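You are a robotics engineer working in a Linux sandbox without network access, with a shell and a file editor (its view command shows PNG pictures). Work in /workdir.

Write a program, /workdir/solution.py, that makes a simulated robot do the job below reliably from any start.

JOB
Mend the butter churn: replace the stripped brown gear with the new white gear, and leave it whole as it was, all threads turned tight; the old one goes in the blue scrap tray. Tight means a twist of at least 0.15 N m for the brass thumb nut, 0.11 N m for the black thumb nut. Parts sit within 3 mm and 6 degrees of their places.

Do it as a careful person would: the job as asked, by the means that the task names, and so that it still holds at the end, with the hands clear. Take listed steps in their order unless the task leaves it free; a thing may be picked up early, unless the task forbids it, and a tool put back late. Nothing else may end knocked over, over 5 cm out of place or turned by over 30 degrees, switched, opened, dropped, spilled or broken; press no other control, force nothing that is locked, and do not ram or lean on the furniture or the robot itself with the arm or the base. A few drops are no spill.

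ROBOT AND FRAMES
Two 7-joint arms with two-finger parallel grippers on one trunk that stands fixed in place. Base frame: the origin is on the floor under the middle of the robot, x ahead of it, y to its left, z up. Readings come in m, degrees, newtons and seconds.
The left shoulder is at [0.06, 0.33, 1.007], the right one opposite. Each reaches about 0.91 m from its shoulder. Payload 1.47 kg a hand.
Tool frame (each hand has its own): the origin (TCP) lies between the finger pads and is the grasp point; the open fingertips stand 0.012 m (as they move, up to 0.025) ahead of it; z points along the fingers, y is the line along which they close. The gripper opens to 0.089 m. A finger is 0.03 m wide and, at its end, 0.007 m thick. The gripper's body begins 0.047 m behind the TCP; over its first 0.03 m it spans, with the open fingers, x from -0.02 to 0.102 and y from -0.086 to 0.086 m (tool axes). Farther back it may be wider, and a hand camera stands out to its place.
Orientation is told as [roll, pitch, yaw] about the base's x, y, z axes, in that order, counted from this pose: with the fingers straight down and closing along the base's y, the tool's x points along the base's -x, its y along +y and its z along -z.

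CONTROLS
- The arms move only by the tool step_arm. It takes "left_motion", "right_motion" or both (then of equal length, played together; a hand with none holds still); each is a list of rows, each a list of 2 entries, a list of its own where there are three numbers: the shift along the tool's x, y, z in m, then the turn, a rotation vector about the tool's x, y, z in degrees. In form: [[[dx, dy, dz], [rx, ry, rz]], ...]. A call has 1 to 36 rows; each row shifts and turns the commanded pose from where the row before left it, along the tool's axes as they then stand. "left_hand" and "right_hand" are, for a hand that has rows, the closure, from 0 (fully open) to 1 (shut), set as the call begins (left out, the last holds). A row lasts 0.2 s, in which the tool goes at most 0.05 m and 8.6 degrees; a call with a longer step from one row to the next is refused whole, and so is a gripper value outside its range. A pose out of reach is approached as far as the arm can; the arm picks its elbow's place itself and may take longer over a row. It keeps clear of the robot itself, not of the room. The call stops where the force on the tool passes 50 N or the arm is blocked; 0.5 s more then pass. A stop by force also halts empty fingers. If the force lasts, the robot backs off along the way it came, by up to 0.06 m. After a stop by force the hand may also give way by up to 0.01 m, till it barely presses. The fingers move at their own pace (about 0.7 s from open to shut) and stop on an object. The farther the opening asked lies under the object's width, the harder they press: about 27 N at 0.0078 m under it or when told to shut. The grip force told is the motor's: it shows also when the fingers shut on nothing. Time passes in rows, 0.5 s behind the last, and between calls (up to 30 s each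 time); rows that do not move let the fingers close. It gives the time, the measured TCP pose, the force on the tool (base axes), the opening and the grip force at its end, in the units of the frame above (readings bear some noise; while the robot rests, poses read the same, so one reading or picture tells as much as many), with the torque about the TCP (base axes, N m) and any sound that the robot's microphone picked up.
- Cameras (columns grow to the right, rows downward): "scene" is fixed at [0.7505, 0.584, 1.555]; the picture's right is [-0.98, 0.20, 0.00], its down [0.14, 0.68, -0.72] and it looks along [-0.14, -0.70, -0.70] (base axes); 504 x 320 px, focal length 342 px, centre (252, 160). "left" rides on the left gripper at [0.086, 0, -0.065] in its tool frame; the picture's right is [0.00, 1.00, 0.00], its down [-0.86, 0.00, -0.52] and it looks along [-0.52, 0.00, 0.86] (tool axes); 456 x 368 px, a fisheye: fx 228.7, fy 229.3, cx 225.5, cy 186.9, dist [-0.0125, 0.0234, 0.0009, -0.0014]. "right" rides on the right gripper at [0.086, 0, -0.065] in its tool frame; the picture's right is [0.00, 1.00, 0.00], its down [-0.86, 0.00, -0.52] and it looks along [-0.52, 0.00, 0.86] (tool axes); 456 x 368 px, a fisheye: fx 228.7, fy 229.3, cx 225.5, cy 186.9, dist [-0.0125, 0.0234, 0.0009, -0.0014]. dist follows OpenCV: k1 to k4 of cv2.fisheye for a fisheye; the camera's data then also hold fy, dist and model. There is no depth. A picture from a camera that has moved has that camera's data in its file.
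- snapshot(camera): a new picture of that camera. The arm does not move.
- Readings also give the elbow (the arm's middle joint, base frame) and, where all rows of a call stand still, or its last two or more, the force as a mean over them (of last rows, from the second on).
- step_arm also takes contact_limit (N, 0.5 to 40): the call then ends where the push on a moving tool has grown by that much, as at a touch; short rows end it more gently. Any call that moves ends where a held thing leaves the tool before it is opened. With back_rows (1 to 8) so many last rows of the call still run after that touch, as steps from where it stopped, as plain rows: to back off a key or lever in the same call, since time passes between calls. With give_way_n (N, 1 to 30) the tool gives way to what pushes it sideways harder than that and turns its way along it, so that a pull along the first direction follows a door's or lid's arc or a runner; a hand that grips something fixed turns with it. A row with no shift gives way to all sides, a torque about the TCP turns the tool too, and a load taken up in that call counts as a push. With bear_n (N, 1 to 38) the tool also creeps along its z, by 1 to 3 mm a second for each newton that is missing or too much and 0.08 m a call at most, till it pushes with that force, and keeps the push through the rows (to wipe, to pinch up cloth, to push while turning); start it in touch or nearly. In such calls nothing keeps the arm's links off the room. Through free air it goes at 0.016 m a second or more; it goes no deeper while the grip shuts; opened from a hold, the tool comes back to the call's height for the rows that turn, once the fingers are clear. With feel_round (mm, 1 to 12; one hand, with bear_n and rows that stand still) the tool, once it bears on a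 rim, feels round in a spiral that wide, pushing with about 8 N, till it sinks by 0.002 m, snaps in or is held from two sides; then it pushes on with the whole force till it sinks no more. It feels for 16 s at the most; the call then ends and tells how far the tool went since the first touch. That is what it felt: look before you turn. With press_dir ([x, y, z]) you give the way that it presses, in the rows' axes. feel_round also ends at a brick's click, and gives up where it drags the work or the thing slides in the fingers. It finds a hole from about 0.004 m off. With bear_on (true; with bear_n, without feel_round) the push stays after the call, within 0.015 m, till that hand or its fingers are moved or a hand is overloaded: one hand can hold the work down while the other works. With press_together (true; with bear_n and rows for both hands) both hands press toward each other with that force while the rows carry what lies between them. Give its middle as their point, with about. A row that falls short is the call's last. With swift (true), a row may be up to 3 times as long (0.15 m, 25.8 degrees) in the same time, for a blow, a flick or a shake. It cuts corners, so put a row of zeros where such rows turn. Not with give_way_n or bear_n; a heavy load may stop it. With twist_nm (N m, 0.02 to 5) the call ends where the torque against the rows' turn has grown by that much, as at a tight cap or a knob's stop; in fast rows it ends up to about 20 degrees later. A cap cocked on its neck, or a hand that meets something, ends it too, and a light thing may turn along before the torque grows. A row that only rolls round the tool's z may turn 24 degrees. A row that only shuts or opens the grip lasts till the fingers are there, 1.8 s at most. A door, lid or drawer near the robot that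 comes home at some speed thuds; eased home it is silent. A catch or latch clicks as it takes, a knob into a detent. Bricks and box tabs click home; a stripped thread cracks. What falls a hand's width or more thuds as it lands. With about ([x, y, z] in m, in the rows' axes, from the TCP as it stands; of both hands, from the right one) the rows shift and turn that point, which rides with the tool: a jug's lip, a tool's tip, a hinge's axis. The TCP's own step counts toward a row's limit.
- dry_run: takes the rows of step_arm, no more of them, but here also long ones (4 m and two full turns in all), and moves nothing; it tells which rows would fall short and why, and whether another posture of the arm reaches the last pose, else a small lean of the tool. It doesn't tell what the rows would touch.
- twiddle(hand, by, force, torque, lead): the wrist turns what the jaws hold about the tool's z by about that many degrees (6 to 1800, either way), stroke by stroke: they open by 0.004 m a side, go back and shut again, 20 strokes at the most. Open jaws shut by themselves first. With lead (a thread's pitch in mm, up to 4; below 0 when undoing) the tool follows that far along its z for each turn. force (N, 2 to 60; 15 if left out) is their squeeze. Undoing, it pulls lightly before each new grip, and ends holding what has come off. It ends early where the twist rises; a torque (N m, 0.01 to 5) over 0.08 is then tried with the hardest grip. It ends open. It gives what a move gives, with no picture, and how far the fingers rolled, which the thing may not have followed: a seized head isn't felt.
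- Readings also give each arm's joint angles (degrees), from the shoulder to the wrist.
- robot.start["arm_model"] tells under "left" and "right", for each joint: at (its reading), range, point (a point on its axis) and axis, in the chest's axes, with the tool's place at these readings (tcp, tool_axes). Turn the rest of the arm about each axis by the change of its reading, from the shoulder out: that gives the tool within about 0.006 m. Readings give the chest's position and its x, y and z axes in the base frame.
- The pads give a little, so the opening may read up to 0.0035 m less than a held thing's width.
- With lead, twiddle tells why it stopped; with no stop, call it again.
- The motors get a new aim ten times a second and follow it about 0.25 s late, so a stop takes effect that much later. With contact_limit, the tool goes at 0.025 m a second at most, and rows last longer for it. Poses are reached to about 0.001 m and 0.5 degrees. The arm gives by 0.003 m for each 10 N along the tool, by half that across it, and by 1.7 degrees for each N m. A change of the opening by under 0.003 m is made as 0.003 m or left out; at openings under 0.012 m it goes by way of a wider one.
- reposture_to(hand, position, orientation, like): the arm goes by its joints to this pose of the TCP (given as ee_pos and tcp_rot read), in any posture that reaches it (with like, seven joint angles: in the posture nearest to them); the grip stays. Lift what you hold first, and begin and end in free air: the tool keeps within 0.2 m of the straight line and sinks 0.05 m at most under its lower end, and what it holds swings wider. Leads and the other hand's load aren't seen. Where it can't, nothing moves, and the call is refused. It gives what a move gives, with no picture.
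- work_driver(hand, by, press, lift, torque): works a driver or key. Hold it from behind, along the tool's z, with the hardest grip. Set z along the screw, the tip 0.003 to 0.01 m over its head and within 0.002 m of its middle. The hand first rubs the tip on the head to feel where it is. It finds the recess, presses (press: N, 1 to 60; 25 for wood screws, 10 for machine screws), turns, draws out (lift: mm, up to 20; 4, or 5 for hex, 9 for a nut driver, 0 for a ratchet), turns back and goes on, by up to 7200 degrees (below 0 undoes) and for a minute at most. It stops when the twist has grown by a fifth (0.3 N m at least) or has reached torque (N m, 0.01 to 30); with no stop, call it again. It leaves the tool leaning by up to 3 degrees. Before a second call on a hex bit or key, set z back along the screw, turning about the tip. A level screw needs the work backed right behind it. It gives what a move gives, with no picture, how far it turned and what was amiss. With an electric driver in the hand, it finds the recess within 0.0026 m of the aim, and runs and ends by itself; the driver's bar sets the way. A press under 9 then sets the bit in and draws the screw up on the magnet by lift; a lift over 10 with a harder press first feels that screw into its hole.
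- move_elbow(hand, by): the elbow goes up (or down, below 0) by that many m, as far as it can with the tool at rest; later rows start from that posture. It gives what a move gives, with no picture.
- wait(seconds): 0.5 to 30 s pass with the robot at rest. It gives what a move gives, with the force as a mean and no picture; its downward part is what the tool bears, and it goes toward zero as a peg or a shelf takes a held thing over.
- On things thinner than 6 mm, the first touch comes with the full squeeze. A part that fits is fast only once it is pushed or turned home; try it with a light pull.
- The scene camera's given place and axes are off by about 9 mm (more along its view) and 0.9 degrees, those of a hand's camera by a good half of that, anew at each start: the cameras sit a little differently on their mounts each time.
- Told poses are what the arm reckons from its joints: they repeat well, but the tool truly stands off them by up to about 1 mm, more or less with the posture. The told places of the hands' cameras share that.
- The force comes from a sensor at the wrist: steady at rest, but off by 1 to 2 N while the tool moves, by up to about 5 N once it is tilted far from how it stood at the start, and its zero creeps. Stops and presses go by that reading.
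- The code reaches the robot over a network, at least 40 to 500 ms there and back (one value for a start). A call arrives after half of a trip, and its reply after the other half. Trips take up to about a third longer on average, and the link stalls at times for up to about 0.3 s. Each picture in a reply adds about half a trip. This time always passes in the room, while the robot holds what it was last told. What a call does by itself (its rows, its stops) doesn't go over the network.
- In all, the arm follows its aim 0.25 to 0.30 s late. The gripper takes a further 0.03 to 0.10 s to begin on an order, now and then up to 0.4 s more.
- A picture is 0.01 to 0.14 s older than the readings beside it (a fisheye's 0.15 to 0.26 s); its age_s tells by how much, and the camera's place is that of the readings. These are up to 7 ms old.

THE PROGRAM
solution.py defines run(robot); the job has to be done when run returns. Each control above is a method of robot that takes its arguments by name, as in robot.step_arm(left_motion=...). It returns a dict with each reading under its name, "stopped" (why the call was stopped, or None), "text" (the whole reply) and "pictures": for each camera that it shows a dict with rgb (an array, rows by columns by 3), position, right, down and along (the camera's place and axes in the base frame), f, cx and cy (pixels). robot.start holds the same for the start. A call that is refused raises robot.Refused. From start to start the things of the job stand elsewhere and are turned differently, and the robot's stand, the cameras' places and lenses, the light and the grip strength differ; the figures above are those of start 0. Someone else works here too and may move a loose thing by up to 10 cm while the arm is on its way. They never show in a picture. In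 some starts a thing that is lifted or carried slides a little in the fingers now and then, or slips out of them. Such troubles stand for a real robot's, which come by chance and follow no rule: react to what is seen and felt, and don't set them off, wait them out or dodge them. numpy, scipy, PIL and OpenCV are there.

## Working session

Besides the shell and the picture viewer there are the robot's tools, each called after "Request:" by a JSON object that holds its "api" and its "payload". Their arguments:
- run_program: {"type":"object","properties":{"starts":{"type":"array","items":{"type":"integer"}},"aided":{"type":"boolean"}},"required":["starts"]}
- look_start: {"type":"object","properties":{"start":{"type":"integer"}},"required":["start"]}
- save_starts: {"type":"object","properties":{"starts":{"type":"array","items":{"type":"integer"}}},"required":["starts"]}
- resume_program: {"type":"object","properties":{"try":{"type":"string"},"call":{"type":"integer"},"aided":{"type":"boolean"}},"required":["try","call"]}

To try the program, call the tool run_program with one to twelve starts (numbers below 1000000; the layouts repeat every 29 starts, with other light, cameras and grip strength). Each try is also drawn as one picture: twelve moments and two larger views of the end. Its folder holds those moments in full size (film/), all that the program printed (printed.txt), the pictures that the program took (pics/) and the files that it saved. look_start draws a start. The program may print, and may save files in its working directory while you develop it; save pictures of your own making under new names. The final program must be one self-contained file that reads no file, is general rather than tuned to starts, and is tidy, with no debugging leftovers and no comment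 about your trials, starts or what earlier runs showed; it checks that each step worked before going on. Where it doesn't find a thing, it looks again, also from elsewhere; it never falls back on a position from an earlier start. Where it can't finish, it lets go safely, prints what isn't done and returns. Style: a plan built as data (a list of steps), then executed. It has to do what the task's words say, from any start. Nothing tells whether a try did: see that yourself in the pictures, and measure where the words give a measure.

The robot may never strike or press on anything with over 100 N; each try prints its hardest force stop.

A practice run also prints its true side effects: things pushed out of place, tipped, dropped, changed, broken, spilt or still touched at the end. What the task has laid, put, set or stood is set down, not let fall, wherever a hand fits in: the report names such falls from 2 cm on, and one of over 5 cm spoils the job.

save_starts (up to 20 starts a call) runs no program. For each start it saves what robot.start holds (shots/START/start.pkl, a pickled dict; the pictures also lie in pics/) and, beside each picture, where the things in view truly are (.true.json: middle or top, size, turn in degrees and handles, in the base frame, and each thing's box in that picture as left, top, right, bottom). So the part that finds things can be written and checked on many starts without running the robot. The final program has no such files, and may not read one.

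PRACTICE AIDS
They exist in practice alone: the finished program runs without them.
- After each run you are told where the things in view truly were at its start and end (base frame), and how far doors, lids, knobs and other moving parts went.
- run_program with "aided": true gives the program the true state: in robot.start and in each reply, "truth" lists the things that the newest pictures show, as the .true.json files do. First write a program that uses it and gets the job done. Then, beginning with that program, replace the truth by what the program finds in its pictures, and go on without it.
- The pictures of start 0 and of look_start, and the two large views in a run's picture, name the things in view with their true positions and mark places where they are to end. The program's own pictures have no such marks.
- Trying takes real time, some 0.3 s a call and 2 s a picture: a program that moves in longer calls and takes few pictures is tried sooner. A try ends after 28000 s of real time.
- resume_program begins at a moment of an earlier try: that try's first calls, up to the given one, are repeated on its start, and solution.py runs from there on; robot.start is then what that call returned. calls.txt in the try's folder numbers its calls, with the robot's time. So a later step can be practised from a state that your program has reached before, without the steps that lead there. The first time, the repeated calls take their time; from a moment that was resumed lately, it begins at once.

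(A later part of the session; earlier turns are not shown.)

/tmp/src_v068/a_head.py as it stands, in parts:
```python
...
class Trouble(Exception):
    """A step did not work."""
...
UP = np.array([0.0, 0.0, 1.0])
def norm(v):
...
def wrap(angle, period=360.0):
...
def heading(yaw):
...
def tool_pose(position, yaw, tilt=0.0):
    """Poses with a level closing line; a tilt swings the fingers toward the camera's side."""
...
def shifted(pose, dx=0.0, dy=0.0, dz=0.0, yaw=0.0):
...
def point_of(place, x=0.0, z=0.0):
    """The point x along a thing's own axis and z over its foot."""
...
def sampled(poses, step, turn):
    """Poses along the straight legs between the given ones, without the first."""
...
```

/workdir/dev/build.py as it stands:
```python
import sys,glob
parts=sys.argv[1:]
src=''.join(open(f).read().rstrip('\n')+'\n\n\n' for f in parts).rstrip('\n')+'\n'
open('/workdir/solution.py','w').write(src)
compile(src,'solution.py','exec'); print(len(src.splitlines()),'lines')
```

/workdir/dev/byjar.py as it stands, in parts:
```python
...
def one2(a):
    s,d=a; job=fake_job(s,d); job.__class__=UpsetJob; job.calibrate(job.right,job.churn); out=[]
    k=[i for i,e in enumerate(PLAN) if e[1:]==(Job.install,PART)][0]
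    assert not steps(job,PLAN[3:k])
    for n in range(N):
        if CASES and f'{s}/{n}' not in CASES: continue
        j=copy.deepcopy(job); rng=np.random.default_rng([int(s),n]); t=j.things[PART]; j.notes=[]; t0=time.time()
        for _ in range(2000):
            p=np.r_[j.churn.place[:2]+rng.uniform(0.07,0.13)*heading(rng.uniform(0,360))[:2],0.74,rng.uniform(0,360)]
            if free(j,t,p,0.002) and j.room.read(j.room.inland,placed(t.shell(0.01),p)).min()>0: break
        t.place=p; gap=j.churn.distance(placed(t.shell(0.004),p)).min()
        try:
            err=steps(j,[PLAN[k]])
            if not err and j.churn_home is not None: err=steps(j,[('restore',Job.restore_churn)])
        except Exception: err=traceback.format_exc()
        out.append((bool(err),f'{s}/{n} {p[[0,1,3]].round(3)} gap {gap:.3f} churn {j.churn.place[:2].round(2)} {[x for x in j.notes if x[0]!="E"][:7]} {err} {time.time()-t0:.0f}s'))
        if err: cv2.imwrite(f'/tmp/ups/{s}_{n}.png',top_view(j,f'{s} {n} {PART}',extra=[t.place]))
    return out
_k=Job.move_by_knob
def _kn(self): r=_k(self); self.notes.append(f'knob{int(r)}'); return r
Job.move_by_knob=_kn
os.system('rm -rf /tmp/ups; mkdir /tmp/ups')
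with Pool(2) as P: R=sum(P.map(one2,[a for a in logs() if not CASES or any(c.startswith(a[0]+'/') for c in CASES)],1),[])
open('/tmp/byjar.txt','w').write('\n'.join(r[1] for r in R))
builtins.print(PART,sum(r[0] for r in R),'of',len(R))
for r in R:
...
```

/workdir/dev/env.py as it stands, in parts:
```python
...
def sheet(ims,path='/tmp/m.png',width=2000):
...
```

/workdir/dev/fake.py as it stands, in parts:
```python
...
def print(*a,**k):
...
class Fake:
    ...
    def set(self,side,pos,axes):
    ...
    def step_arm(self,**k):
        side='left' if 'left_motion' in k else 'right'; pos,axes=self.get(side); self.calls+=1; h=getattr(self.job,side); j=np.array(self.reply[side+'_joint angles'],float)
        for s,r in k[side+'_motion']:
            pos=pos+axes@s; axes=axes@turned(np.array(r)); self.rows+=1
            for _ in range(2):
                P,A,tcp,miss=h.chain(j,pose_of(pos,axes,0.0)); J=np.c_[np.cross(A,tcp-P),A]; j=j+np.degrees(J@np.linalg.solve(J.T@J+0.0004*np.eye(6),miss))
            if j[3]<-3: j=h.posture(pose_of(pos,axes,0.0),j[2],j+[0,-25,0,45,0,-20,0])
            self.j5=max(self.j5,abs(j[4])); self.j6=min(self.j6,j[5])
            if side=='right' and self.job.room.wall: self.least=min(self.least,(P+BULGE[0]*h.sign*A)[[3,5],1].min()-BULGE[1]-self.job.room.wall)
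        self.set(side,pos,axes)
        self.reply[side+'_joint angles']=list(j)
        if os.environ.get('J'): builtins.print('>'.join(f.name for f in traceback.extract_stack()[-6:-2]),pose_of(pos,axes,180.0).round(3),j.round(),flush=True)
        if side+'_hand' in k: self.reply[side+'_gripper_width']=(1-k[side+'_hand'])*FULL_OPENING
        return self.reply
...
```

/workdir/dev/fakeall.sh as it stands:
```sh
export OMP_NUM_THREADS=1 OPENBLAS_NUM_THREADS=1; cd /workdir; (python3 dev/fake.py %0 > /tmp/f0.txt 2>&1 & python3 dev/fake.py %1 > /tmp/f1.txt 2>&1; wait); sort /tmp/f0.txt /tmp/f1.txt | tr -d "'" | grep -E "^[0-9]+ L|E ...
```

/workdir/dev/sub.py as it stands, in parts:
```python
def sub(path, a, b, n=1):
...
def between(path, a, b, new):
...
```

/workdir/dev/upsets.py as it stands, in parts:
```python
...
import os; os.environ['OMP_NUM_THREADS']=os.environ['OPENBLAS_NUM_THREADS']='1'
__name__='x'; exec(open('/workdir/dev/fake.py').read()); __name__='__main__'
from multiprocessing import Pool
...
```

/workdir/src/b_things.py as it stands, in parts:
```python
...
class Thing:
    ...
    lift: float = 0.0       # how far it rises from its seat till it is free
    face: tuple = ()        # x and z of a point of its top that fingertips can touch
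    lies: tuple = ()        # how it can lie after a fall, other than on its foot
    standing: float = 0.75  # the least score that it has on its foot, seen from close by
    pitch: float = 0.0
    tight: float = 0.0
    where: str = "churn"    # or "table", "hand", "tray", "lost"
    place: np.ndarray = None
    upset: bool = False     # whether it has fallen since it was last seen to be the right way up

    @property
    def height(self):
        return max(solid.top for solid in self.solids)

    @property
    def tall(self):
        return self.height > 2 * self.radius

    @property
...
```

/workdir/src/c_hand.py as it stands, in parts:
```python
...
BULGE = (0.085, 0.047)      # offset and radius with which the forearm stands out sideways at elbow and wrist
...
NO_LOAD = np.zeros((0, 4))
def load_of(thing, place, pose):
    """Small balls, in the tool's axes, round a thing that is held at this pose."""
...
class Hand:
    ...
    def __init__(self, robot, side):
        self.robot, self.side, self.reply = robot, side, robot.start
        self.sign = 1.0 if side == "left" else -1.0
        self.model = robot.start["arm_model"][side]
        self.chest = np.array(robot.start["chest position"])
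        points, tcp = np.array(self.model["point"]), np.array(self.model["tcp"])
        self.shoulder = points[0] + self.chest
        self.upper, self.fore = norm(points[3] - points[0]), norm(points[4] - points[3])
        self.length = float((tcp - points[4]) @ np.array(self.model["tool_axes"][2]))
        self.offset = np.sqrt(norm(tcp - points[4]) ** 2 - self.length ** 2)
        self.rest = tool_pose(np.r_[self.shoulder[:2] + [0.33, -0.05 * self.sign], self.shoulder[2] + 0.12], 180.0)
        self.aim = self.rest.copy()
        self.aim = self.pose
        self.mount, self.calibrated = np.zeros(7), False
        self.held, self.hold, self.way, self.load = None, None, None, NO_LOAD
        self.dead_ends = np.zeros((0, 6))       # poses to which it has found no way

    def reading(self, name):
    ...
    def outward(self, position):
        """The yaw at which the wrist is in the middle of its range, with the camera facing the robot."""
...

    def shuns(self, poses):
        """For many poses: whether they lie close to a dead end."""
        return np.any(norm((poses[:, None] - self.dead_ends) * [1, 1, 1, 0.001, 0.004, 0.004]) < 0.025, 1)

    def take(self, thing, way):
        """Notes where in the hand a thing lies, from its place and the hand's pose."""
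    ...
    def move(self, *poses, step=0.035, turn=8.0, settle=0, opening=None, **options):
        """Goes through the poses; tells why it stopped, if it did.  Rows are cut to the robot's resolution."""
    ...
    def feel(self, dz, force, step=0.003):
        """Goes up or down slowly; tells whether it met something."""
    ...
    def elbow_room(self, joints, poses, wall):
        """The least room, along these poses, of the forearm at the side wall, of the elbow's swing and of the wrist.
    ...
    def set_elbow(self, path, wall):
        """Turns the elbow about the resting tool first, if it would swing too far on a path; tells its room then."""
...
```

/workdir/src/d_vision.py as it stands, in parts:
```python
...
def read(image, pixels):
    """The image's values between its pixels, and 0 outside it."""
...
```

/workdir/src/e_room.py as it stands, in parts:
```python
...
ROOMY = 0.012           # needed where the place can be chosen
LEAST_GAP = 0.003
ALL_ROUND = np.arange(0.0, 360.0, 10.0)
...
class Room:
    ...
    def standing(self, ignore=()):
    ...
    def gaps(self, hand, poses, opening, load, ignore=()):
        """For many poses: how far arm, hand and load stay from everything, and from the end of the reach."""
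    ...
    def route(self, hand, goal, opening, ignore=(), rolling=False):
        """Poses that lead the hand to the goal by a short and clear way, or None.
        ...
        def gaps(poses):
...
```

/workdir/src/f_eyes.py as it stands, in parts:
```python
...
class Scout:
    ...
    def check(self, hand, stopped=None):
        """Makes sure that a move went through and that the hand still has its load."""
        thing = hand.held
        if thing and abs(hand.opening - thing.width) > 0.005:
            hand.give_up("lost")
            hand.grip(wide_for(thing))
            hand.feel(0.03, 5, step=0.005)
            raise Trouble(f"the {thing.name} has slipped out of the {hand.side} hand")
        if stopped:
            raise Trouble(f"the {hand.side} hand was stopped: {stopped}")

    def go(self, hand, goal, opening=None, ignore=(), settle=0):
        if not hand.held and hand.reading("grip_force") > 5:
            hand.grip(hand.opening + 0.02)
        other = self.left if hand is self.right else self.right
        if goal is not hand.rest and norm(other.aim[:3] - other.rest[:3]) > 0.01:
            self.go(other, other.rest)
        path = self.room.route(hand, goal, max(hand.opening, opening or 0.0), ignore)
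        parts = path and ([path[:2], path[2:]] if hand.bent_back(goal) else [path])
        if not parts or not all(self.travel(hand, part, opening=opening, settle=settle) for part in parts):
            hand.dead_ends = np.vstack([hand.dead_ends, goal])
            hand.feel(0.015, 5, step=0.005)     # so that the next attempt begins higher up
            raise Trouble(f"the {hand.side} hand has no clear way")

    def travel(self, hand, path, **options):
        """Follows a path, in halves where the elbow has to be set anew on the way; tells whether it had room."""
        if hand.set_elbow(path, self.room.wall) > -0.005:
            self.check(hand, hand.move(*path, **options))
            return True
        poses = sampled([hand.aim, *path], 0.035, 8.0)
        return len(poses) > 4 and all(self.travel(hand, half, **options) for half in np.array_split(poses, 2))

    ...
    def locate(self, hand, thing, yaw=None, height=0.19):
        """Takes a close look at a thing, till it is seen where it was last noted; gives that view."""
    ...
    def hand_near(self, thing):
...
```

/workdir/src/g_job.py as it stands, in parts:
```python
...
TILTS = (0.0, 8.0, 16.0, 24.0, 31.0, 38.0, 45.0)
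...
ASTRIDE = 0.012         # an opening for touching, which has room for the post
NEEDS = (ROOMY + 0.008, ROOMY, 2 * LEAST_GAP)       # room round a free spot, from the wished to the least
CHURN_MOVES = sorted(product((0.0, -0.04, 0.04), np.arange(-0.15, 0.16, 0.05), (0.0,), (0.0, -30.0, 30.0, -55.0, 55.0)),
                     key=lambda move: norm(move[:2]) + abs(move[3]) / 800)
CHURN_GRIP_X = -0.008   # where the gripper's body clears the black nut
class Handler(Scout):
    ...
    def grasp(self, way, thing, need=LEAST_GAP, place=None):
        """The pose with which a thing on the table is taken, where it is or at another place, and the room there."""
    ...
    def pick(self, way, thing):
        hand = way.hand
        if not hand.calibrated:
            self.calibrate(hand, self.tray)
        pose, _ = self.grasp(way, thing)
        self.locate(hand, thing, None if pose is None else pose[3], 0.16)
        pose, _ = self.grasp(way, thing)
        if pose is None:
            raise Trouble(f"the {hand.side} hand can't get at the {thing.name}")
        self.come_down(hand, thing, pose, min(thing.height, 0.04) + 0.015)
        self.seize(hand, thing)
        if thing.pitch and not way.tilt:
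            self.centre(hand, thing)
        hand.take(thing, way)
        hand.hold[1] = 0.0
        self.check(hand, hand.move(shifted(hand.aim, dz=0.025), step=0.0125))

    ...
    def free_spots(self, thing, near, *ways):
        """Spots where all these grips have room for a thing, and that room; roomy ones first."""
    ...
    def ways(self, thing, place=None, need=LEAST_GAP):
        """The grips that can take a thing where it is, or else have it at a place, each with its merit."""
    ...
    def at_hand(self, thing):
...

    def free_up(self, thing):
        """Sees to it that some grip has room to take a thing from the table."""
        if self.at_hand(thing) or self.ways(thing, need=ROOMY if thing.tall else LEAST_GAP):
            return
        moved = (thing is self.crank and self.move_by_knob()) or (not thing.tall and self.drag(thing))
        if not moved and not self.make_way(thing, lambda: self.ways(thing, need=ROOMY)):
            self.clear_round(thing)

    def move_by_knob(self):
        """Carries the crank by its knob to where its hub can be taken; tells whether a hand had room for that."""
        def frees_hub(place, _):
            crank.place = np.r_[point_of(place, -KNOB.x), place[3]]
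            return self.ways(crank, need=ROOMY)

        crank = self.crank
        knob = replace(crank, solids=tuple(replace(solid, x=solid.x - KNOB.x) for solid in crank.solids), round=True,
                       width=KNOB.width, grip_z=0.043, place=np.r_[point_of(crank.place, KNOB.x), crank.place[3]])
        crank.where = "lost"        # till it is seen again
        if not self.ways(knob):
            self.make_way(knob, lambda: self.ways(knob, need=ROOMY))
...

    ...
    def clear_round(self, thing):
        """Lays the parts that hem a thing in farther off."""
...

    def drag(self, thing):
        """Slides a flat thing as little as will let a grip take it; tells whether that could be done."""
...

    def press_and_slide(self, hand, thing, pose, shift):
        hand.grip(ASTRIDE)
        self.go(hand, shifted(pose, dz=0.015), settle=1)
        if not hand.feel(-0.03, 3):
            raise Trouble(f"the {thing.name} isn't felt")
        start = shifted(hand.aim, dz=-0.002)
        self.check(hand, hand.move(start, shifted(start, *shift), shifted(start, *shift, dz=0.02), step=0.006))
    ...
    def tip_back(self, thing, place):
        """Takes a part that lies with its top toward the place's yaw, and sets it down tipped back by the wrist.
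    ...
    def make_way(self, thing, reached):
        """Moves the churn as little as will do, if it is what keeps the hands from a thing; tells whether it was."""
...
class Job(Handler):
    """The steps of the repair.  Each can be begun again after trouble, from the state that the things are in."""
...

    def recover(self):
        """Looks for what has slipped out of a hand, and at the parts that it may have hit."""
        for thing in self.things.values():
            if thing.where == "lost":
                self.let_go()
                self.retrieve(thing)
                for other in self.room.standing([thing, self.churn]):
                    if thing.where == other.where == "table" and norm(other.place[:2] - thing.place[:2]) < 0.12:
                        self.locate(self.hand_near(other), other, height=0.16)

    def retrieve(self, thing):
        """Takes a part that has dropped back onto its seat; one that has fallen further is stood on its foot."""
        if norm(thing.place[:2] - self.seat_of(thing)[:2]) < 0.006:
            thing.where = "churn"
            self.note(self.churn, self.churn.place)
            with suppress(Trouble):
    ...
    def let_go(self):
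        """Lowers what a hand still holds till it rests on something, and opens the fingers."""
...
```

```bash
cd /workdir; cat dev/sub.py; cat > /tmp/e1.py <<'E'
exec(open('dev/sub.py').read())
sub(B,'''    upset: bool = False     # whether it has fallen since it was last seen to be the right way up
''','''    upset: bool = False     # whether it has fallen since it was last seen to be the right way up
    misses: int = 0         # how often in a row the fingers have failed to take it
''')
sub(G,'''        pose, _ = self.grasp(way, thing)
        self.locate(hand, thing, None if pose is None else pose[3], 0.16)
''','''        thing.misses += 1
        pose, _ = self.grasp(way, thing)
        self.locate(hand, thing, None if pose is None else pose[3], 0.16)
''')
sub(G,'''        hand.take(thing, way)
        hand.hold[1] = 0.0
''','''        hand.take(thing, way)
        hand.hold[1], thing.misses = 0.0, 0
''')
between(G,'    def recover(self):','    def retrieve(self, thing):','''    def recover(self):
        """Looks for what has slipped out of a hand, and at what it may have hit or the fingers keep missing."""
        for thing in self.things.values():
            if thing.where == "lost" or thing.misses > 1:
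                thing.misses = 0
                self.let_go()
                self.retrieve(thing)
                for other in self.room.standing([thing, self.churn]):
                    if thing.where == other.where == "table" and norm(other.place[:2] - thing.place[:2]) < 0.12:
                        noted = other.place
                        self.locate(self.hand_near(other), other, height=0.16)
                        if other.seat and norm(other.place[:2] - noted[:2]) > 0.008:
                            self.retrieve(other)

''')
sub(G,'''        moved = (thing is self.crank and self.move_by_knob()) or (not thing.tall and self.drag(thing))
        if not moved and not self.make_way(thing, lambda: self.ways(thing, need=ROOMY)):
            self.clear_round(thing)
''','''        if not ((thing is self.crank and self.move_by_knob()) or self.drag(thing, ROOMY)
                or self.make_way(thing, lambda: self.ways(thing, need=ROOMY)) or self.drag(thing, LEAST_GAP)):
            self.clear_round(thing)
''')
between(G,'    def drag(self, thing):','    def press_and_slide(','''    def drag(self, thing, need):
        """Slides a flat thing as little as will let a grip take it; tells whether that could be done."""
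        start, top = thing.place, point_of(thing.place, z=thing.face[1])
        for length, way in product(() if thing.tall else (0.035, 0.06, 0.09, 0.13), heading(ALL_ROUND[::2])[:, :2]):
            thing.place = start + [*length * way, 0.0, 0.0]
            helps = self.room.read(self.room.inland, thing.place[None])[0] > 0.04 and self.ways(thing, need=ROOMY)
            thing.place = start
            for tilt, hand, turn in product(TILTS, (self.right, self.left), (0.0, 90.0, -90.0)) if helps else ():
                pose = tool_pose(top + 0.03 * UP, hand.outward(top) + turn, tilt)
                track, over = sampled([pose, shifted(pose, *length * way)], 0.008, 5.0), shifted(pose, dz=0.015)
                if (self.room.gaps(hand, track, ASTRIDE, NO_LOAD, [thing]).min() > need
                        and self.room.gaps(hand, track, ASTRIDE, load_of(thing, start, pose), [thing]).min() > 0
                        and not hand.shuns(np.vstack([over, track])).any() and self.room.route(hand, over, ASTRIDE)):
                    self.press_and_slide(hand, thing, pose, length * way)
                    return True
        return False

''')
sub(G,'''        self.go(hand, shifted(pose, dz=0.015), settle=1)
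        if not hand.feel(-0.03, 3):
''','''        self.go(hand, shifted(pose, dz=0.015), settle=1)
        hand.set_elbow([pose, shifted(pose, *shift)], self.room.wall)
        if not hand.feel(-0.03, 3):
''')
sub(F,'''        if stopped:
            raise Trouble(f"the {hand.side} hand was stopped: {stopped}")
''','''        if stopped:
            hand.shun(hand.aim)
            raise Trouble(f"the {hand.side} hand was stopped: {stopped}")
''')
sub(F,'''            hand.dead_ends = np.vstack([hand.dead_ends, goal])
''','''            hand.shun(goal)
''')
sub(F,'''        if hand.set_elbow(path, self.room.wall) > -0.005:
''','''        at_start = hand.elbow_room(hand.reading("joint angles"), [hand.aim], self.room.wall)
        if hand.set_elbow(path, self.room.wall) > min(at_start - 0.002, 0.0):
''')
sub(C,'''# poses to which it has found no way''','''# poses to which it has found no way, or where it was stopped''')
sub(C,'''    def shuns(self, poses):
''','''    def shun(self, pose):
        self.dead_ends = np.vstack([self.dead_ends, pose])

    def shuns(self, poses):
''')
E
python3 /tmp/e1.py; awk 'length>120' src/*.py; grep -n "def note" -A12 src/f_eyes.py | head -14; cat /tmp/ups.txt | awk '{print}' | head -3; cat /tmp/f0.txt /tmp/f1.txt | grep -o "least [-0-9.]*" | sort | head -5
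```

```text
def sub(path, a, b, n=1):
    s=open(path).read(); assert s.count(a)>=1, (path,a); assert n is None or s.count(a)==n,(path,a,s.count(a)); open(path,'w').write(s.replace(a,b))
def between(path, a, b, new):
    s=open(path).read(); i=s.index(a); k=s.index(b,i+1) if b else len(s); open(path,'w').write(s[:i]+new+s[k:])
A,B,C,D,E,F,G,H=['/workdir/src/'+n+'.py' for n in 'a_head b_things c_hand d_vision e_room f_eyes g_job h_run'.split()]
69:    def note(self, thing, place):
70-        """Notes a thing's place, and that of what it carries."""
71-        for other in self.things.values():
72-            if thing is self.tray and other.where == "tray":
73-                other.place[:2] += place[:2] - thing.place[:2]
74-        thing.place = place
75-        for other in self.things.values():
76-            if thing is self.churn and other.where == "churn":
77-                other.place = self.seat_of(other)
78-
79-    def spot(self, thing, views, cells, least=SEEN):
80-        """Looks for a thing on the table in these views; gives its place, or None."""
81-        beneath = (self.cover, self.tray) if thing.where == "lost" else (self.cover,)      # it may lie on these
30/7/0 moved to [0.664 0.151] churn [ 0.7 -0.2] ['brown:l0/30'] None j5 38 j6 41 swing 17 3s
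30/7/1 moved to [0.698 0.155] churn [ 0.7 -0.2] ['brown:l0/30'] None j5 38 j6 41 swing 17 3s
30/8/0 moved to [0.813 0.19 ] churn [ 0.7 -0.2] ['white:l16/30'] None j5 38 j6 19 swing 17 1s
least 0.005
least 0.006
least 0.007
least 0.007
least 0.009
```

```bash
cd /workdir; python3 - <<'E'
exec(open('dev/sub.py').read())
P='/workdir/dev/fake.py'
sub(P,'''        for s,r in k[side+'_motion']:
            pos=pos+axes@s;''','''        stopped=None; gap0=None
        for s,r in k[side+'_motion']:
            was=pos,axes,j
            pos=pos+axes@s;''')
sub(P,'''            if side=='right' and self.job.room.wall: self.least=min(self.least,(P+BULGE[0]*h.sign*A)[[3,5],1].min()-BULGE[1]-self.job.room.wall)
        self.set(side,pos,axes)
''','''            if side=='right' and self.job.room.wall:
                gap=(P+BULGE[0]*h.sign*A)[[3,5],1].min()-BULGE[1]-self.job.room.wall; self.least=min(self.least,gap)
                if gap<-0.002: pos,axes,j=was; stopped='blocked'; self.job.notes.append('BLOCK'); break
        self.set(side,pos,axes); self.reply['stopped']=stopped
''')
sub('/workdir/dev/byjar.py','''{err} {time''','''{err} least {j.robot.least:.3f} {time''')
sub('/workdir/dev/byjar.py','''Job.move_by_knob=_kn
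''','''Job.move_by_knob=_kn
_p=Job.press_and_slide
def _ps(self,hand,thing,pose,shift): self.notes.append(f'drag{hand.side[0]}{norm(pose[4:]):.0f}/{wrap(pose[3]-hand.outward(pose)):.0f}'); return _p(self,hand,thing,pose,shift)
Job.press_and_slide=_ps
''')
E
time A=8 python3 dev/byjar.py 3 cover; grep -c BLOCK /tmp/byjar.txt; grep -o "drag[rl][0-9]*/[-0-9]*" /tmp/byjar.txt | sort | uniq -c; grep -c "'churn\[" /tmp/byjar.txt; grep -o "least [-0-9.]*" /tmp/byjar.txt | sort -k2 -n | head -5;  grep -o " [0-9]*s$" /tmp/byjar.txt | sort -n | tail -5
```

```text
cover 9 of 87
30/1 [  0.752  -0.091 180.623] gap 0.025 churn [ 0.7 -0.2] [] fit the cover: the cover cant be brought where it has to go least 0.018 34s
30/2 [  0.706  -0.086 170.879] gap 0.027 churn [ 0.7 -0.2] [] fit the cover: the cover cant be brought where it has to go least 0.018 36s
31/0 [  0.829  -0.299 242.183] gap 0.005 churn [ 0.72 -0.35] [] fit the cover: the cover cant be brought where it has to go least 0.028 23s
46/0 [ 0.826 -0.14  98.125] gap 0.021 churn [ 0.72 -0.2 ] [] fit the cover: the cover cant be brought where it has to go least 0.030 25s
51/2 [ 0.754  0.028 83.104] gap 0.003 churn [ 0.67 -0.06] [] fit the cover: the cover cant be brought where it has to go least 0.019 27s
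55/0 [ 0.8  -0.34 78.61] gap 0.011 churn [ 0.72 -0.25] [] fit the cover: the cover cant be brought where it has to go least 0.014 29s
55/2 [ 0.829 -0.185 81.58 ] gap 0.012 churn [ 0.72 -0.25] [] fit the cover: the cover cant be brought where it has to go least 0.014 25s
58/0 [  0.641  -0.114 188.855] gap 0.005 churn [ 0.62 -0.22] [] fit the cover: the cover cant be brought where it has to go least 0.025 31s
58/2 [  0.69   -0.137 122.153] gap 0.005 churn [ 0.62 -0.22] [] fit the cover: the cover cant be brought where it has to go least 0.025 36s
0
      2 dragl38/0
      1 dragl45/-90
      2 dragl45/0
      1 dragr0/-90
      1 dragr0/0
      1 dragr16/0
      1 dragr24/-90
      1 dragr24/0
      2 dragr31/0
      3 dragr38/-90
      2 dragr38/0
      3 dragr38/90
      1 dragr45/-90
      1 dragr45/0
      9 dragr45/90
41
least 0.006
least 0.006
least 0.006
least 0.007
least 0.007
 31s
 34s
 36s
 36s
 105s
real	7m45.723s
user	14m35.580s
sys	0m1.897s
```

```bash
cd /workdir; python3 - <<'E'
import glob,cv2
exec(open('/workdir/dev/env.py').read())
sheet([cv2.imread(f) for f in sorted(glob.glob('/tmp/ups/*.png'))],'/tmp/m.png',1960)
E
cat > /tmp/by2.py <<'E'
import sys
src=open('/workdir/dev/byjar.py').read()
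src=src.replace("_k=Job.move_by_knob","""_r=Job.relay
def _rl(self,thing,firsts,lasts):
    try: return _r(self,thing,firsts,lasts)
    except Trouble:
        builtins.print(thing.name,thing.place.round(3),[(w.hand.side[0],w.tilt,round(m)) for w,m in firsts.items()],[(w.hand.side[0],w.tilt,len(list(self.free_spots(thing,thing.place,w)))) for w in list(firsts)[:3]+[self.upright]]); raise
Job.relay=_rl
_k=Job.move_by_knob""",1)
exec(src)
E
cp /tmp/m.png /tmp/m1.png; A=1 python3 /tmp/by2.py 3 cover 30/1 31/0 58/0 55/0 51/2 46/0
```

```text
cover [  0.829  -0.299   0.74  242.183] [] [('r', 0.0, 265)]
cover [ 0.826 -0.14   0.74  98.125] [] [('r', 0.0, 120)]
cover [ 0.8  -0.34  0.74 78.61] [] [('r', 0.0, 227)]
cover [  0.752  -0.091   0.74  180.623] [] [('r', 0.0, 88)]
cover [ 0.754  0.028  0.74  83.104] [] [('r', 0.0, 310)]
cover [  0.641  -0.114   0.74  188.855] [] [('r', 0.0, 264)]
cover 6 of 6
30/1 [  0.752  -0.091 180.623] gap 0.025 churn [ 0.7 -0.2] [] fit the cover: the cover cant be brought where it has to go least 0.018 5s
31/0 [  0.829  -0.299 242.183] gap 0.005 churn [ 0.72 -0.35] [] fit the cover: the cover cant be brought where it has to go least 0.028 4s
46/0 [ 0.826 -0.14  98.125] gap 0.021 churn [ 0.72 -0.2 ] [] fit the cover: the cover cant be brought where it has to go least 0.030 4s
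51/2 [ 0.754  0.028 83.104] gap 0.003 churn [ 0.67 -0.06] [] fit the cover: the cover cant be brought where it has to go least 0.019 4s
55/0 [ 0.8  -0.34 78.61] gap 0.011 churn [ 0.72 -0.25] [] fit the cover: the cover cant be brought where it has to go least 0.014 4s
58/0 [  0.641  -0.114 188.855] gap 0.005 churn [ 0.62 -0.22] [] fit the cover: the cover cant be brought where it has to go least 0.025 4s
```

View /tmp/m1.png

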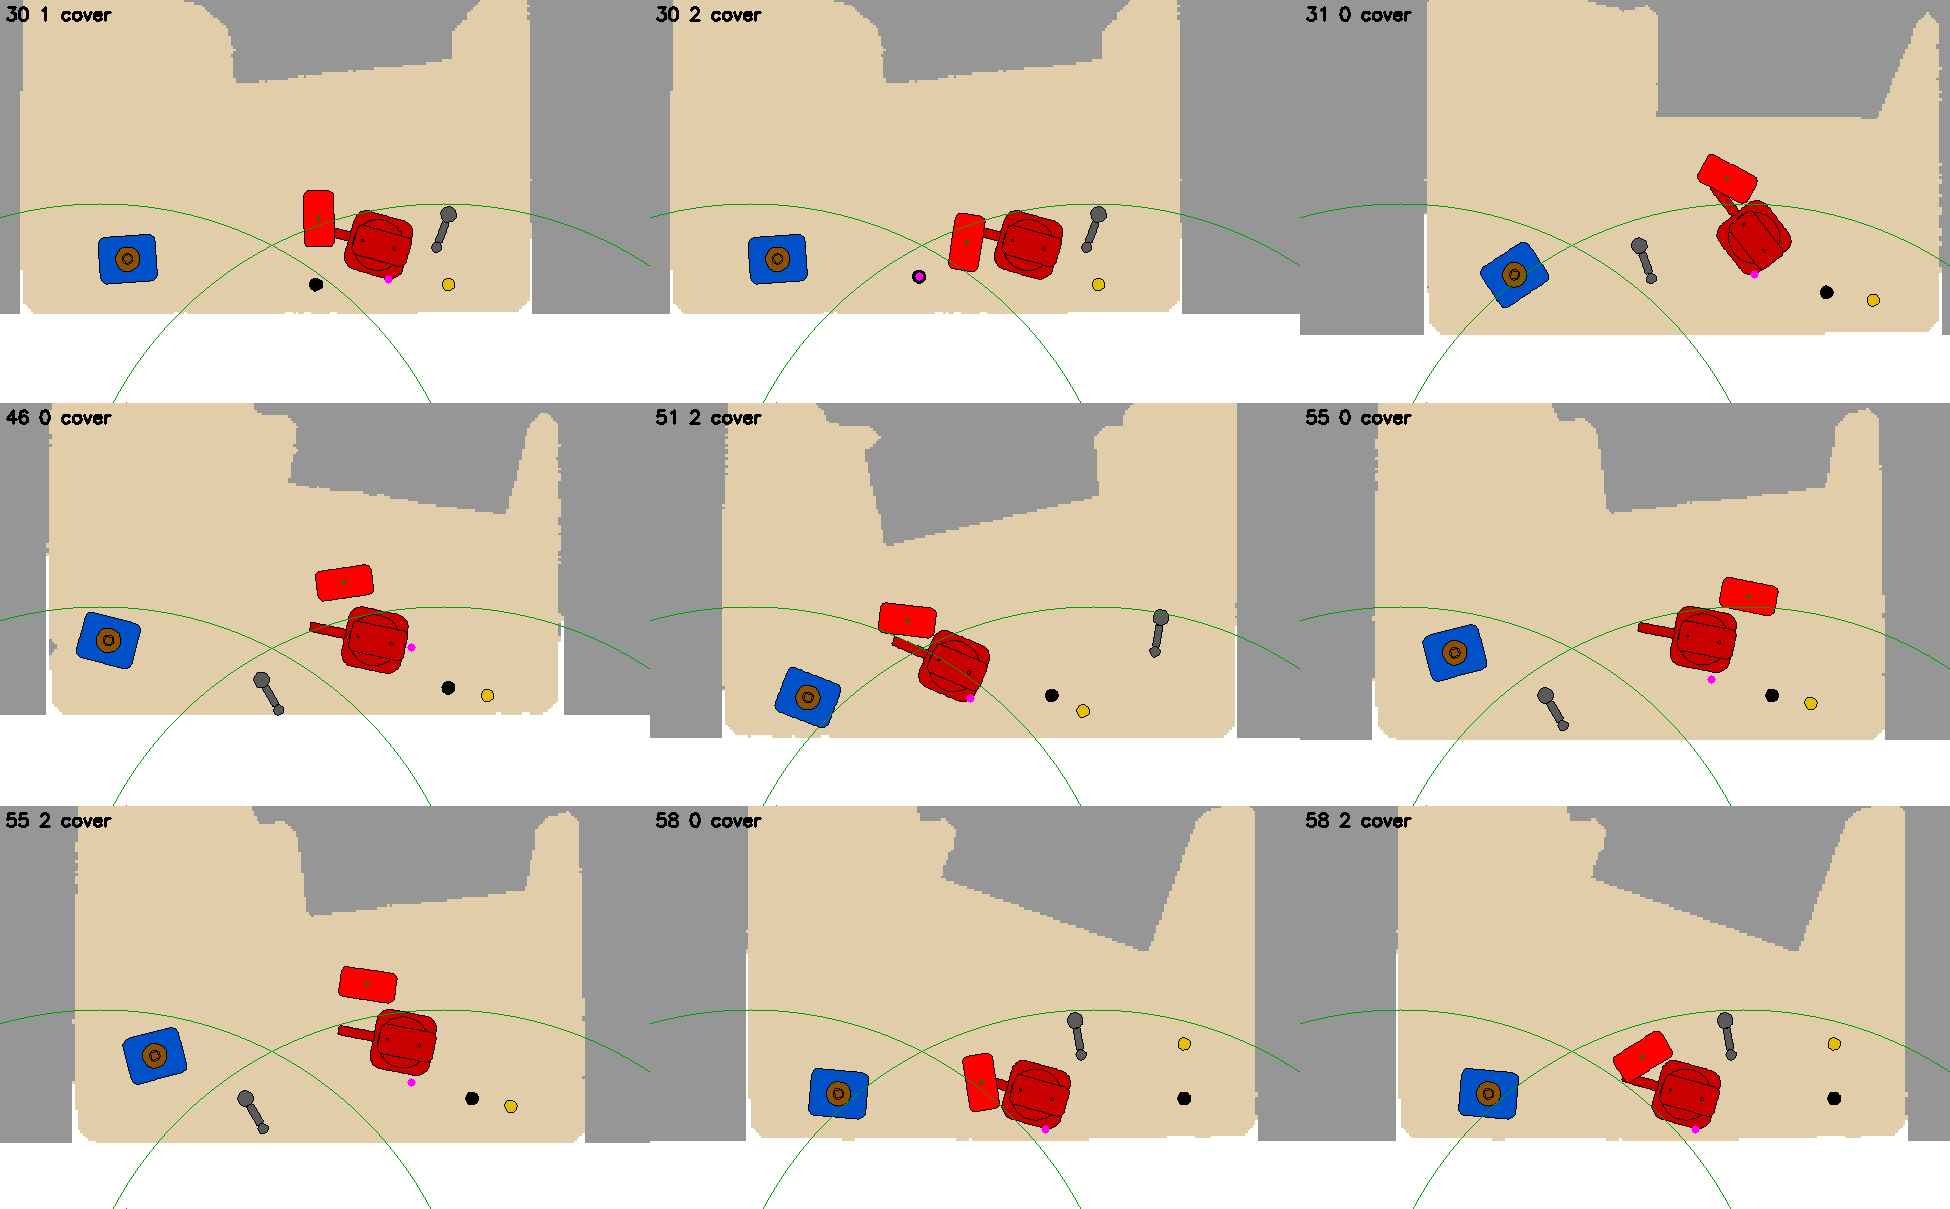

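```bash
cd /workdir; python3 - <<'E'
exec(open('dev/sub.py').read())
between(G,'    def free_up(self, thing):','    def move_by_knob(self):','''    def free_up(self, thing):
        """Sees to it that some grip has room to take a thing from the table."""
        needs = (ROOMY,) if thing.tall else (ROOMY, LEAST_GAP)
        if self.at_hand(thing) or self.ways(thing, need=needs[-1]) or (thing is self.crank and self.move_by_knob()):
            return
        for need in needs:
            if self.drag(thing, need) or self.make_way(thing, lambda: self.ways(thing, need=need)):
                return
        self.clear_round(thing)

''')
sub(G,'''CHURN_MOVES = sorted(product((0.0, -0.04, 0.04), np.arange(-0.15, 0.16, 0.05), (0.0,), (0.0, -30.0, 30.0, -55.0, 55.0)),
                     key=lambda move: norm(move[:2]) + abs(move[3]) / 800)''','''CHURN_MOVES = sorted(product((0.0, -0.04, 0.04, -0.08), np.arange(-0.2, 0.21, 0.05), (0.0,), (0, -30, 30, -55, 55)),
                     key=lambda move: norm(move[:2]) + abs(move[3]) / 800)''')
E
awk 'length>120' src/*.py; time A=3 python3 dev/byjar.py 3 cover 30/1 30/2 31/0 58/0 58/2 55/0 55/2 51/2 46/0
```

```text
cover 5 of 9
30/1 [  0.752  -0.091 180.623] gap 0.025 churn [ 0.7 -0.2] [] fit the cover: the cover cant be brought where it has to go least 0.018 13s
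30/2 [  0.706  -0.086 170.879] gap 0.027 churn [ 0.7 -0.2] [] fit the cover: the cover cant be brought where it has to go least 0.018 14s
31/0 [  0.829  -0.299 242.183] gap 0.005 churn [ 0.72 -0.35] [churn[-0.08 -0.    0.  ], cover:r31/20, churn[ 0.08   -0.0001  0.    ]] None least 0.028 3s
46/0 [ 0.826 -0.14  98.125] gap 0.021 churn [ 0.72 -0.2 ] [] fit the cover: the cover cant be brought where it has to go least 0.030 11s
51/2 [ 0.754  0.028 83.104] gap 0.003 churn [ 0.67 -0.06] [churn[  0.04  -0.2  -55.  ], cover:r31/5, churn[-0.04    0.2001 55.    ]] None least 0.019 9s
55/0 [ 0.8  -0.34 78.61] gap 0.011 churn [ 0.72 -0.25] [] fit the cover: the cover cant be brought where it has to go least 0.014 17s
55/2 [ 0.829 -0.185 81.58 ] gap 0.012 churn [ 0.72 -0.25] [] fit the cover: the cover cant be brought where it has to go least 0.014 16s
58/0 [  0.641  -0.114 188.855] gap 0.005 churn [ 0.62 -0.22] [churn[  0.    -0.05 -30.  ], cover:r0/11, churn[ 0.      0.0499 30.    ]] None least 0.025 5s
58/2 [  0.69   -0.137 122.153] gap 0.005 churn [ 0.62 -0.22] [churn[ 0.   -0.05  0.  ], cover:r38/8, churn[-0.      0.0499 -0.    ]] None least 0.025 9s
real	1m17.617s
user	2m24.745s
sys	0m0.398s
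```

```bash
cd /workdir; bash dev/fakeall.sh | awk '{print $1,$2,$3,$(NF-8),$(NF-7),$NF}' | tr '\n' ';'; grep -c BLOCK /tmp/f0.txt /tmp/f1.txt; cat /tmp/wr.py; (A=8 W=1 python3 dev/upsets.py fall 2 > /tmp/fall.txt 2>&1 &)
```

```text
30 L1 ok least 0.018 14s;31 L2 ok least 0.020 9s;32 L3 ok least 0.014 9s;33 L4 ok least 0.006 14s;34 L5 ok least 0.017 12s;35 L6 ok least 0.017 15s;36 L7 ok least 0.027 13s;37 L8 ok least 0.015 12s;38 L9 ok least 0.017 11s;39 L10 ok least 0.014 11s;40 L11 ok least 0.015 12s;41 L12 ok least 0.010 11s;42 L13 ok least 0.097 8s;43 L14 ok least 0.014 6s;44 L15 ok least 0.020 12s;45 L16 ok least 0.036 8s;46 L17 ok least 0.027 14s;47 L18 ok least 0.005 12s;48 L19 ok least 0.025 12s;49 L20 ok least 0.007 28s;50 L21 ok least 0.009 7s;51 L22 ok least 0.012 10s;52 L23 ok least 0.007 10s;53 L24 ok least 0.022 13s;54 L25 ok least 0.011 12s;55 L26 ok least 0.010 9s;56 L27 ok least 0.032 10s;57 L28 ok least 0.027 8s;58 L0 ok least 0.010 11s;/tmp/f0.txt:0
/tmp/f1.txt:0
import re,sys,numpy as np
L=open(sys.argv[1] if len(sys.argv)>1 else '/tmp/ups.txt').read()
v=np.array([tuple(map(int,m)) for m in re.findall(r'j5 (\d+) j6 (-?\d+) swing (\d+)',L)])
print(len(v),'j5>70',(v[:,0]>70).sum(),'j5>100',(v[:,0]>100).sum(),'j5>130',(v[:,0]>130).sum(),'j6<-90',(v[:,1]<-90).sum(),'swing>30',(v[:,2]>30).sum(),'max swing',v[:,2].max())
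```

```bash
cd /workdir; cat > dev/knocktail.py <<'E'
# ---- development only: lays both nuts on their sides without noting it
def _knock(job):
    for name in ("brass nut", "black nut"):
        nut = job.things[name]
        job.locate(job.right, nut, height=0.16)
        nut.where = "lost"
        p = job.tip_back(nut, np.r_[nut.place[:3], job.right.outward(nut.place) - 180.0])
        nut.place, nut.where = np.r_[p[:2], job.room.table_z, 0.0], "table"
        print("! knocked", name, nut.place)
PLAN = PLAN[:7] + [("knock", _knock)] + PLAN[12:]
E
python3 dev/build.py src/*.py dev/logtail.py dev/knocktail.py; tail -25 dev/logtail.py
```

```text
2008 lines
        _CKPT.setdefault(i, (job.robot.n, _state(job))); pickle.dump(_CKPT, open("ckpt.pkl", "wb"))
        print(f"== step {i} {step.__name__} {a}")
        return getattr(Job, step.__name__)(job, *a)
    return _f
PLAN = [(t, _wrapped(i, s), *a) for i, (t, s, *a) in enumerate(PLAN)]
_N0 = 0
def attempt(job, title, step, *arguments):
    try:
        step(job, *arguments)
        return True
    except Exception as trouble:
        print(f"Trouble at '{title}': {trouble}")
        if not isinstance(trouble, Trouble): print("! " + traceback.format_exc()[-700:])
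        return False
def _telling(cls, name, show=lambda a, r: r):
    f = getattr(cls, name)
    def _g(self, *a, **k):
        r = f(self, *a, **k); print("  ", name, show(a, r)); return r
    _g.__name__ = name
    setattr(cls, name, _g)
_telling(Job, "feel_top", lambda a, r: (a[0].name, round(1000 * r, 1)))
_telling(Job, "tighten", lambda a, r: (a[0].name, "idle", a[1], r))
_telling(Hand, "set_elbow", lambda a, r: round(r, 3))
_telling(Scout, "in_place")
_telling(Scout, "lie_of")
```

Request:
{"api": "run_program", "payload": {"starts": [359,360,361], "aided": true}}

```text
start 359: the program ran to its end; ended at 1055 s after 485 calls; force stops 0; side effects: none; picture: runs/074_start359/film.png
truly, at the start (base frame, m): butter churn middle [0.605, -0.101, 0.855], turned -87.0 degrees; new white gear middle [0.731, -0.204, 0.77], turned 178.0 degrees; gear cover middle [0.607, -0.141, 0.917], turned -87.0 degrees; churn crank middle [0.609, -0.197, 0.963], turned -87.0 degrees; brass thumb nut middle [0.605, -0.103, 0.929], turned -87.0 degrees; black thumb nut middle [0.608, -0.166, 0.969], turned -87.0 degrees; stripped brown gear middle [0.608, -0.166, 0.93], turned -87.0 degrees; churn scrap top [0.602, 0.197, 0.744], turned -85.0 degrees
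truly, at the end (base frame, m): butter churn middle [0.606, -0.101, 0.855], turned -88.0 degrees; new white gear middle [0.731, -0.204, 0.77], turned 178.0 degrees; gear cover middle [0.607, -0.141, 0.917], turned -88.0 degrees; churn crank middle [0.609, -0.197, 0.964], turned -91.0 degrees; brass thumb nut middle [0.606, -0.103, 0.929], turned -40.0 degrees; black thumb nut middle [0.608, -0.166, 0.969], turned -125.0 degrees; stripped brown gear middle [0.609, -0.166, 0.93], turned -90.0 degrees; churn scrap top [0.602, 0.197, 0.744], turned -85.0 degrees; blue scrap tray middle [0.602, 0.197, 0.751], turned -85.0 degrees
! knocked brass nut [ 0.7598 -0.3406  0.7398  0.    ]
! knocked black nut [ 0.6252 -0.4603  0.7398  0.    ]
Trouble at 'screw on the brass nut': the right hand has missed the brass nut
Trouble at 'screw on the brass nut': the right hand has missed the brass nut
Trouble at 'screw on the brass nut': the brass nut has slipped out of the right hand
Trouble at 'fit the crank': the crank has slipped out of the right hand
The churn is mended.

start 360: the program ran to its end; ended at 1060 s after 421 calls; force stops 0; side effects: none; picture: runs/074_start360/film.png
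truly, at the start (base frame, m): butter churn middle [0.696, -0.318, 0.855], turned -98.0 degrees; new white gear middle [0.72, 0.01, 0.77], turned 23.0 degrees; gear cover middle [0.691, -0.357, 0.917], turned -98.0 degrees; churn crank middle [0.683, -0.413, 0.963], turned -98.0 degrees; brass thumb nut middle [0.696, -0.32, 0.929], turned -98.0 degrees; black thumb nut middle [0.688, -0.382, 0.969], turned -98.0 degrees; stripped brown gear middle [0.688, -0.382, 0.93], turned -98.0 degrees; churn scrap top [0.762, 0.192, 0.744], turned -104.0 degrees
truly, at the end (base frame, m): butter churn middle [0.696, -0.32, 0.855], turned -99.0 degrees; new white gear middle [0.72, 0.01, 0.77], turned 23.0 degrees; gear cover middle [0.69, -0.359, 0.917], turned -99.0 degrees; churn crank middle [0.68, -0.414, 0.964], turned -102.0 degrees; brass thumb nut middle [0.696, -0.321, 0.929], turned 175.0 degrees; black thumb nut middle [0.686, -0.383, 0.969], turned 157.0 degrees; stripped brown gear middle [0.686, -0.383, 0.93], turned -102.0 degrees; churn scrap top [0.762, 0.192, 0.744], turned -104.0 degrees
! knocked brass nut [ 0.7159 -0.5204  0.7398  0.    ]
! knocked black nut [ 0.6254 -0.1304  0.7398  0.    ]
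Trouble at 'screw on the black nut': the right hand has missed the black nut
Trouble at 'screw on the black nut': the right hand has missed the black nut
The churn is mended.

start 361: the program ran to its end; ended at 1124 s after 528 calls; force stops 0; side effects: none; picture: runs/074_start361/film.png
truly, at the start (base frame, m): butter churn middle [0.66, -0.048, 0.855], turned -73.0 degrees; new white gear middle [0.623, -0.21, 0.77], turned -142.0 degrees; gear cover middle [0.672, -0.086, 0.917], turned -73.0 degrees; churn crank middle [0.688, -0.14, 0.963], turned -73.0 degrees; brass thumb nut middle [0.661, -0.05, 0.929], turned -73.0 degrees; black thumb nut middle [0.679, -0.11, 0.969], turned -73.0 degrees; stripped brown gear middle [0.679, -0.11, 0.93], turned -73.0 degrees; churn scrap top [0.812, 0.171, 0.744], turned -108.0 degrees
truly, at the end (base frame, m): butter churn middle [0.661, -0.046, 0.855], turned -76.0 degrees; new white gear middle [0.623, -0.21, 0.77], turned -142.0 degrees; gear cover middle [0.671, -0.085, 0.917], turned -76.0 degrees; churn crank middle [0.685, -0.139, 0.964], turned -77.0 degrees; brass thumb nut middle [0.662, -0.048, 0.929], turned 35.0 degrees; black thumb nut middle [0.677, -0.109, 0.969], turned -145.0 degrees; stripped brown gear middle [0.678, -0.109, 0.93], turned -77.0 degrees; churn scrap top [0.812, 0.171, 0.744], turned -108.0 degrees
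! knocked brass nut [ 0.7442 -0.2345  0.7395  0.    ]
! knocked black nut [ 0.6101 -0.3399  0.7395  0.    ]
Trouble at 'screw on the brass nut': the right hand has missed the brass nut
Trouble at 'screw on the brass nut': the right hand has missed the brass nut
Trouble at 'fit the crank': the crank has slipped out of the right hand
Trouble at 'screw on the black nut': the right hand has missed the black nut
Trouble at 'screw on the black nut': the right hand has missed the black nut
The churn is mended.
```

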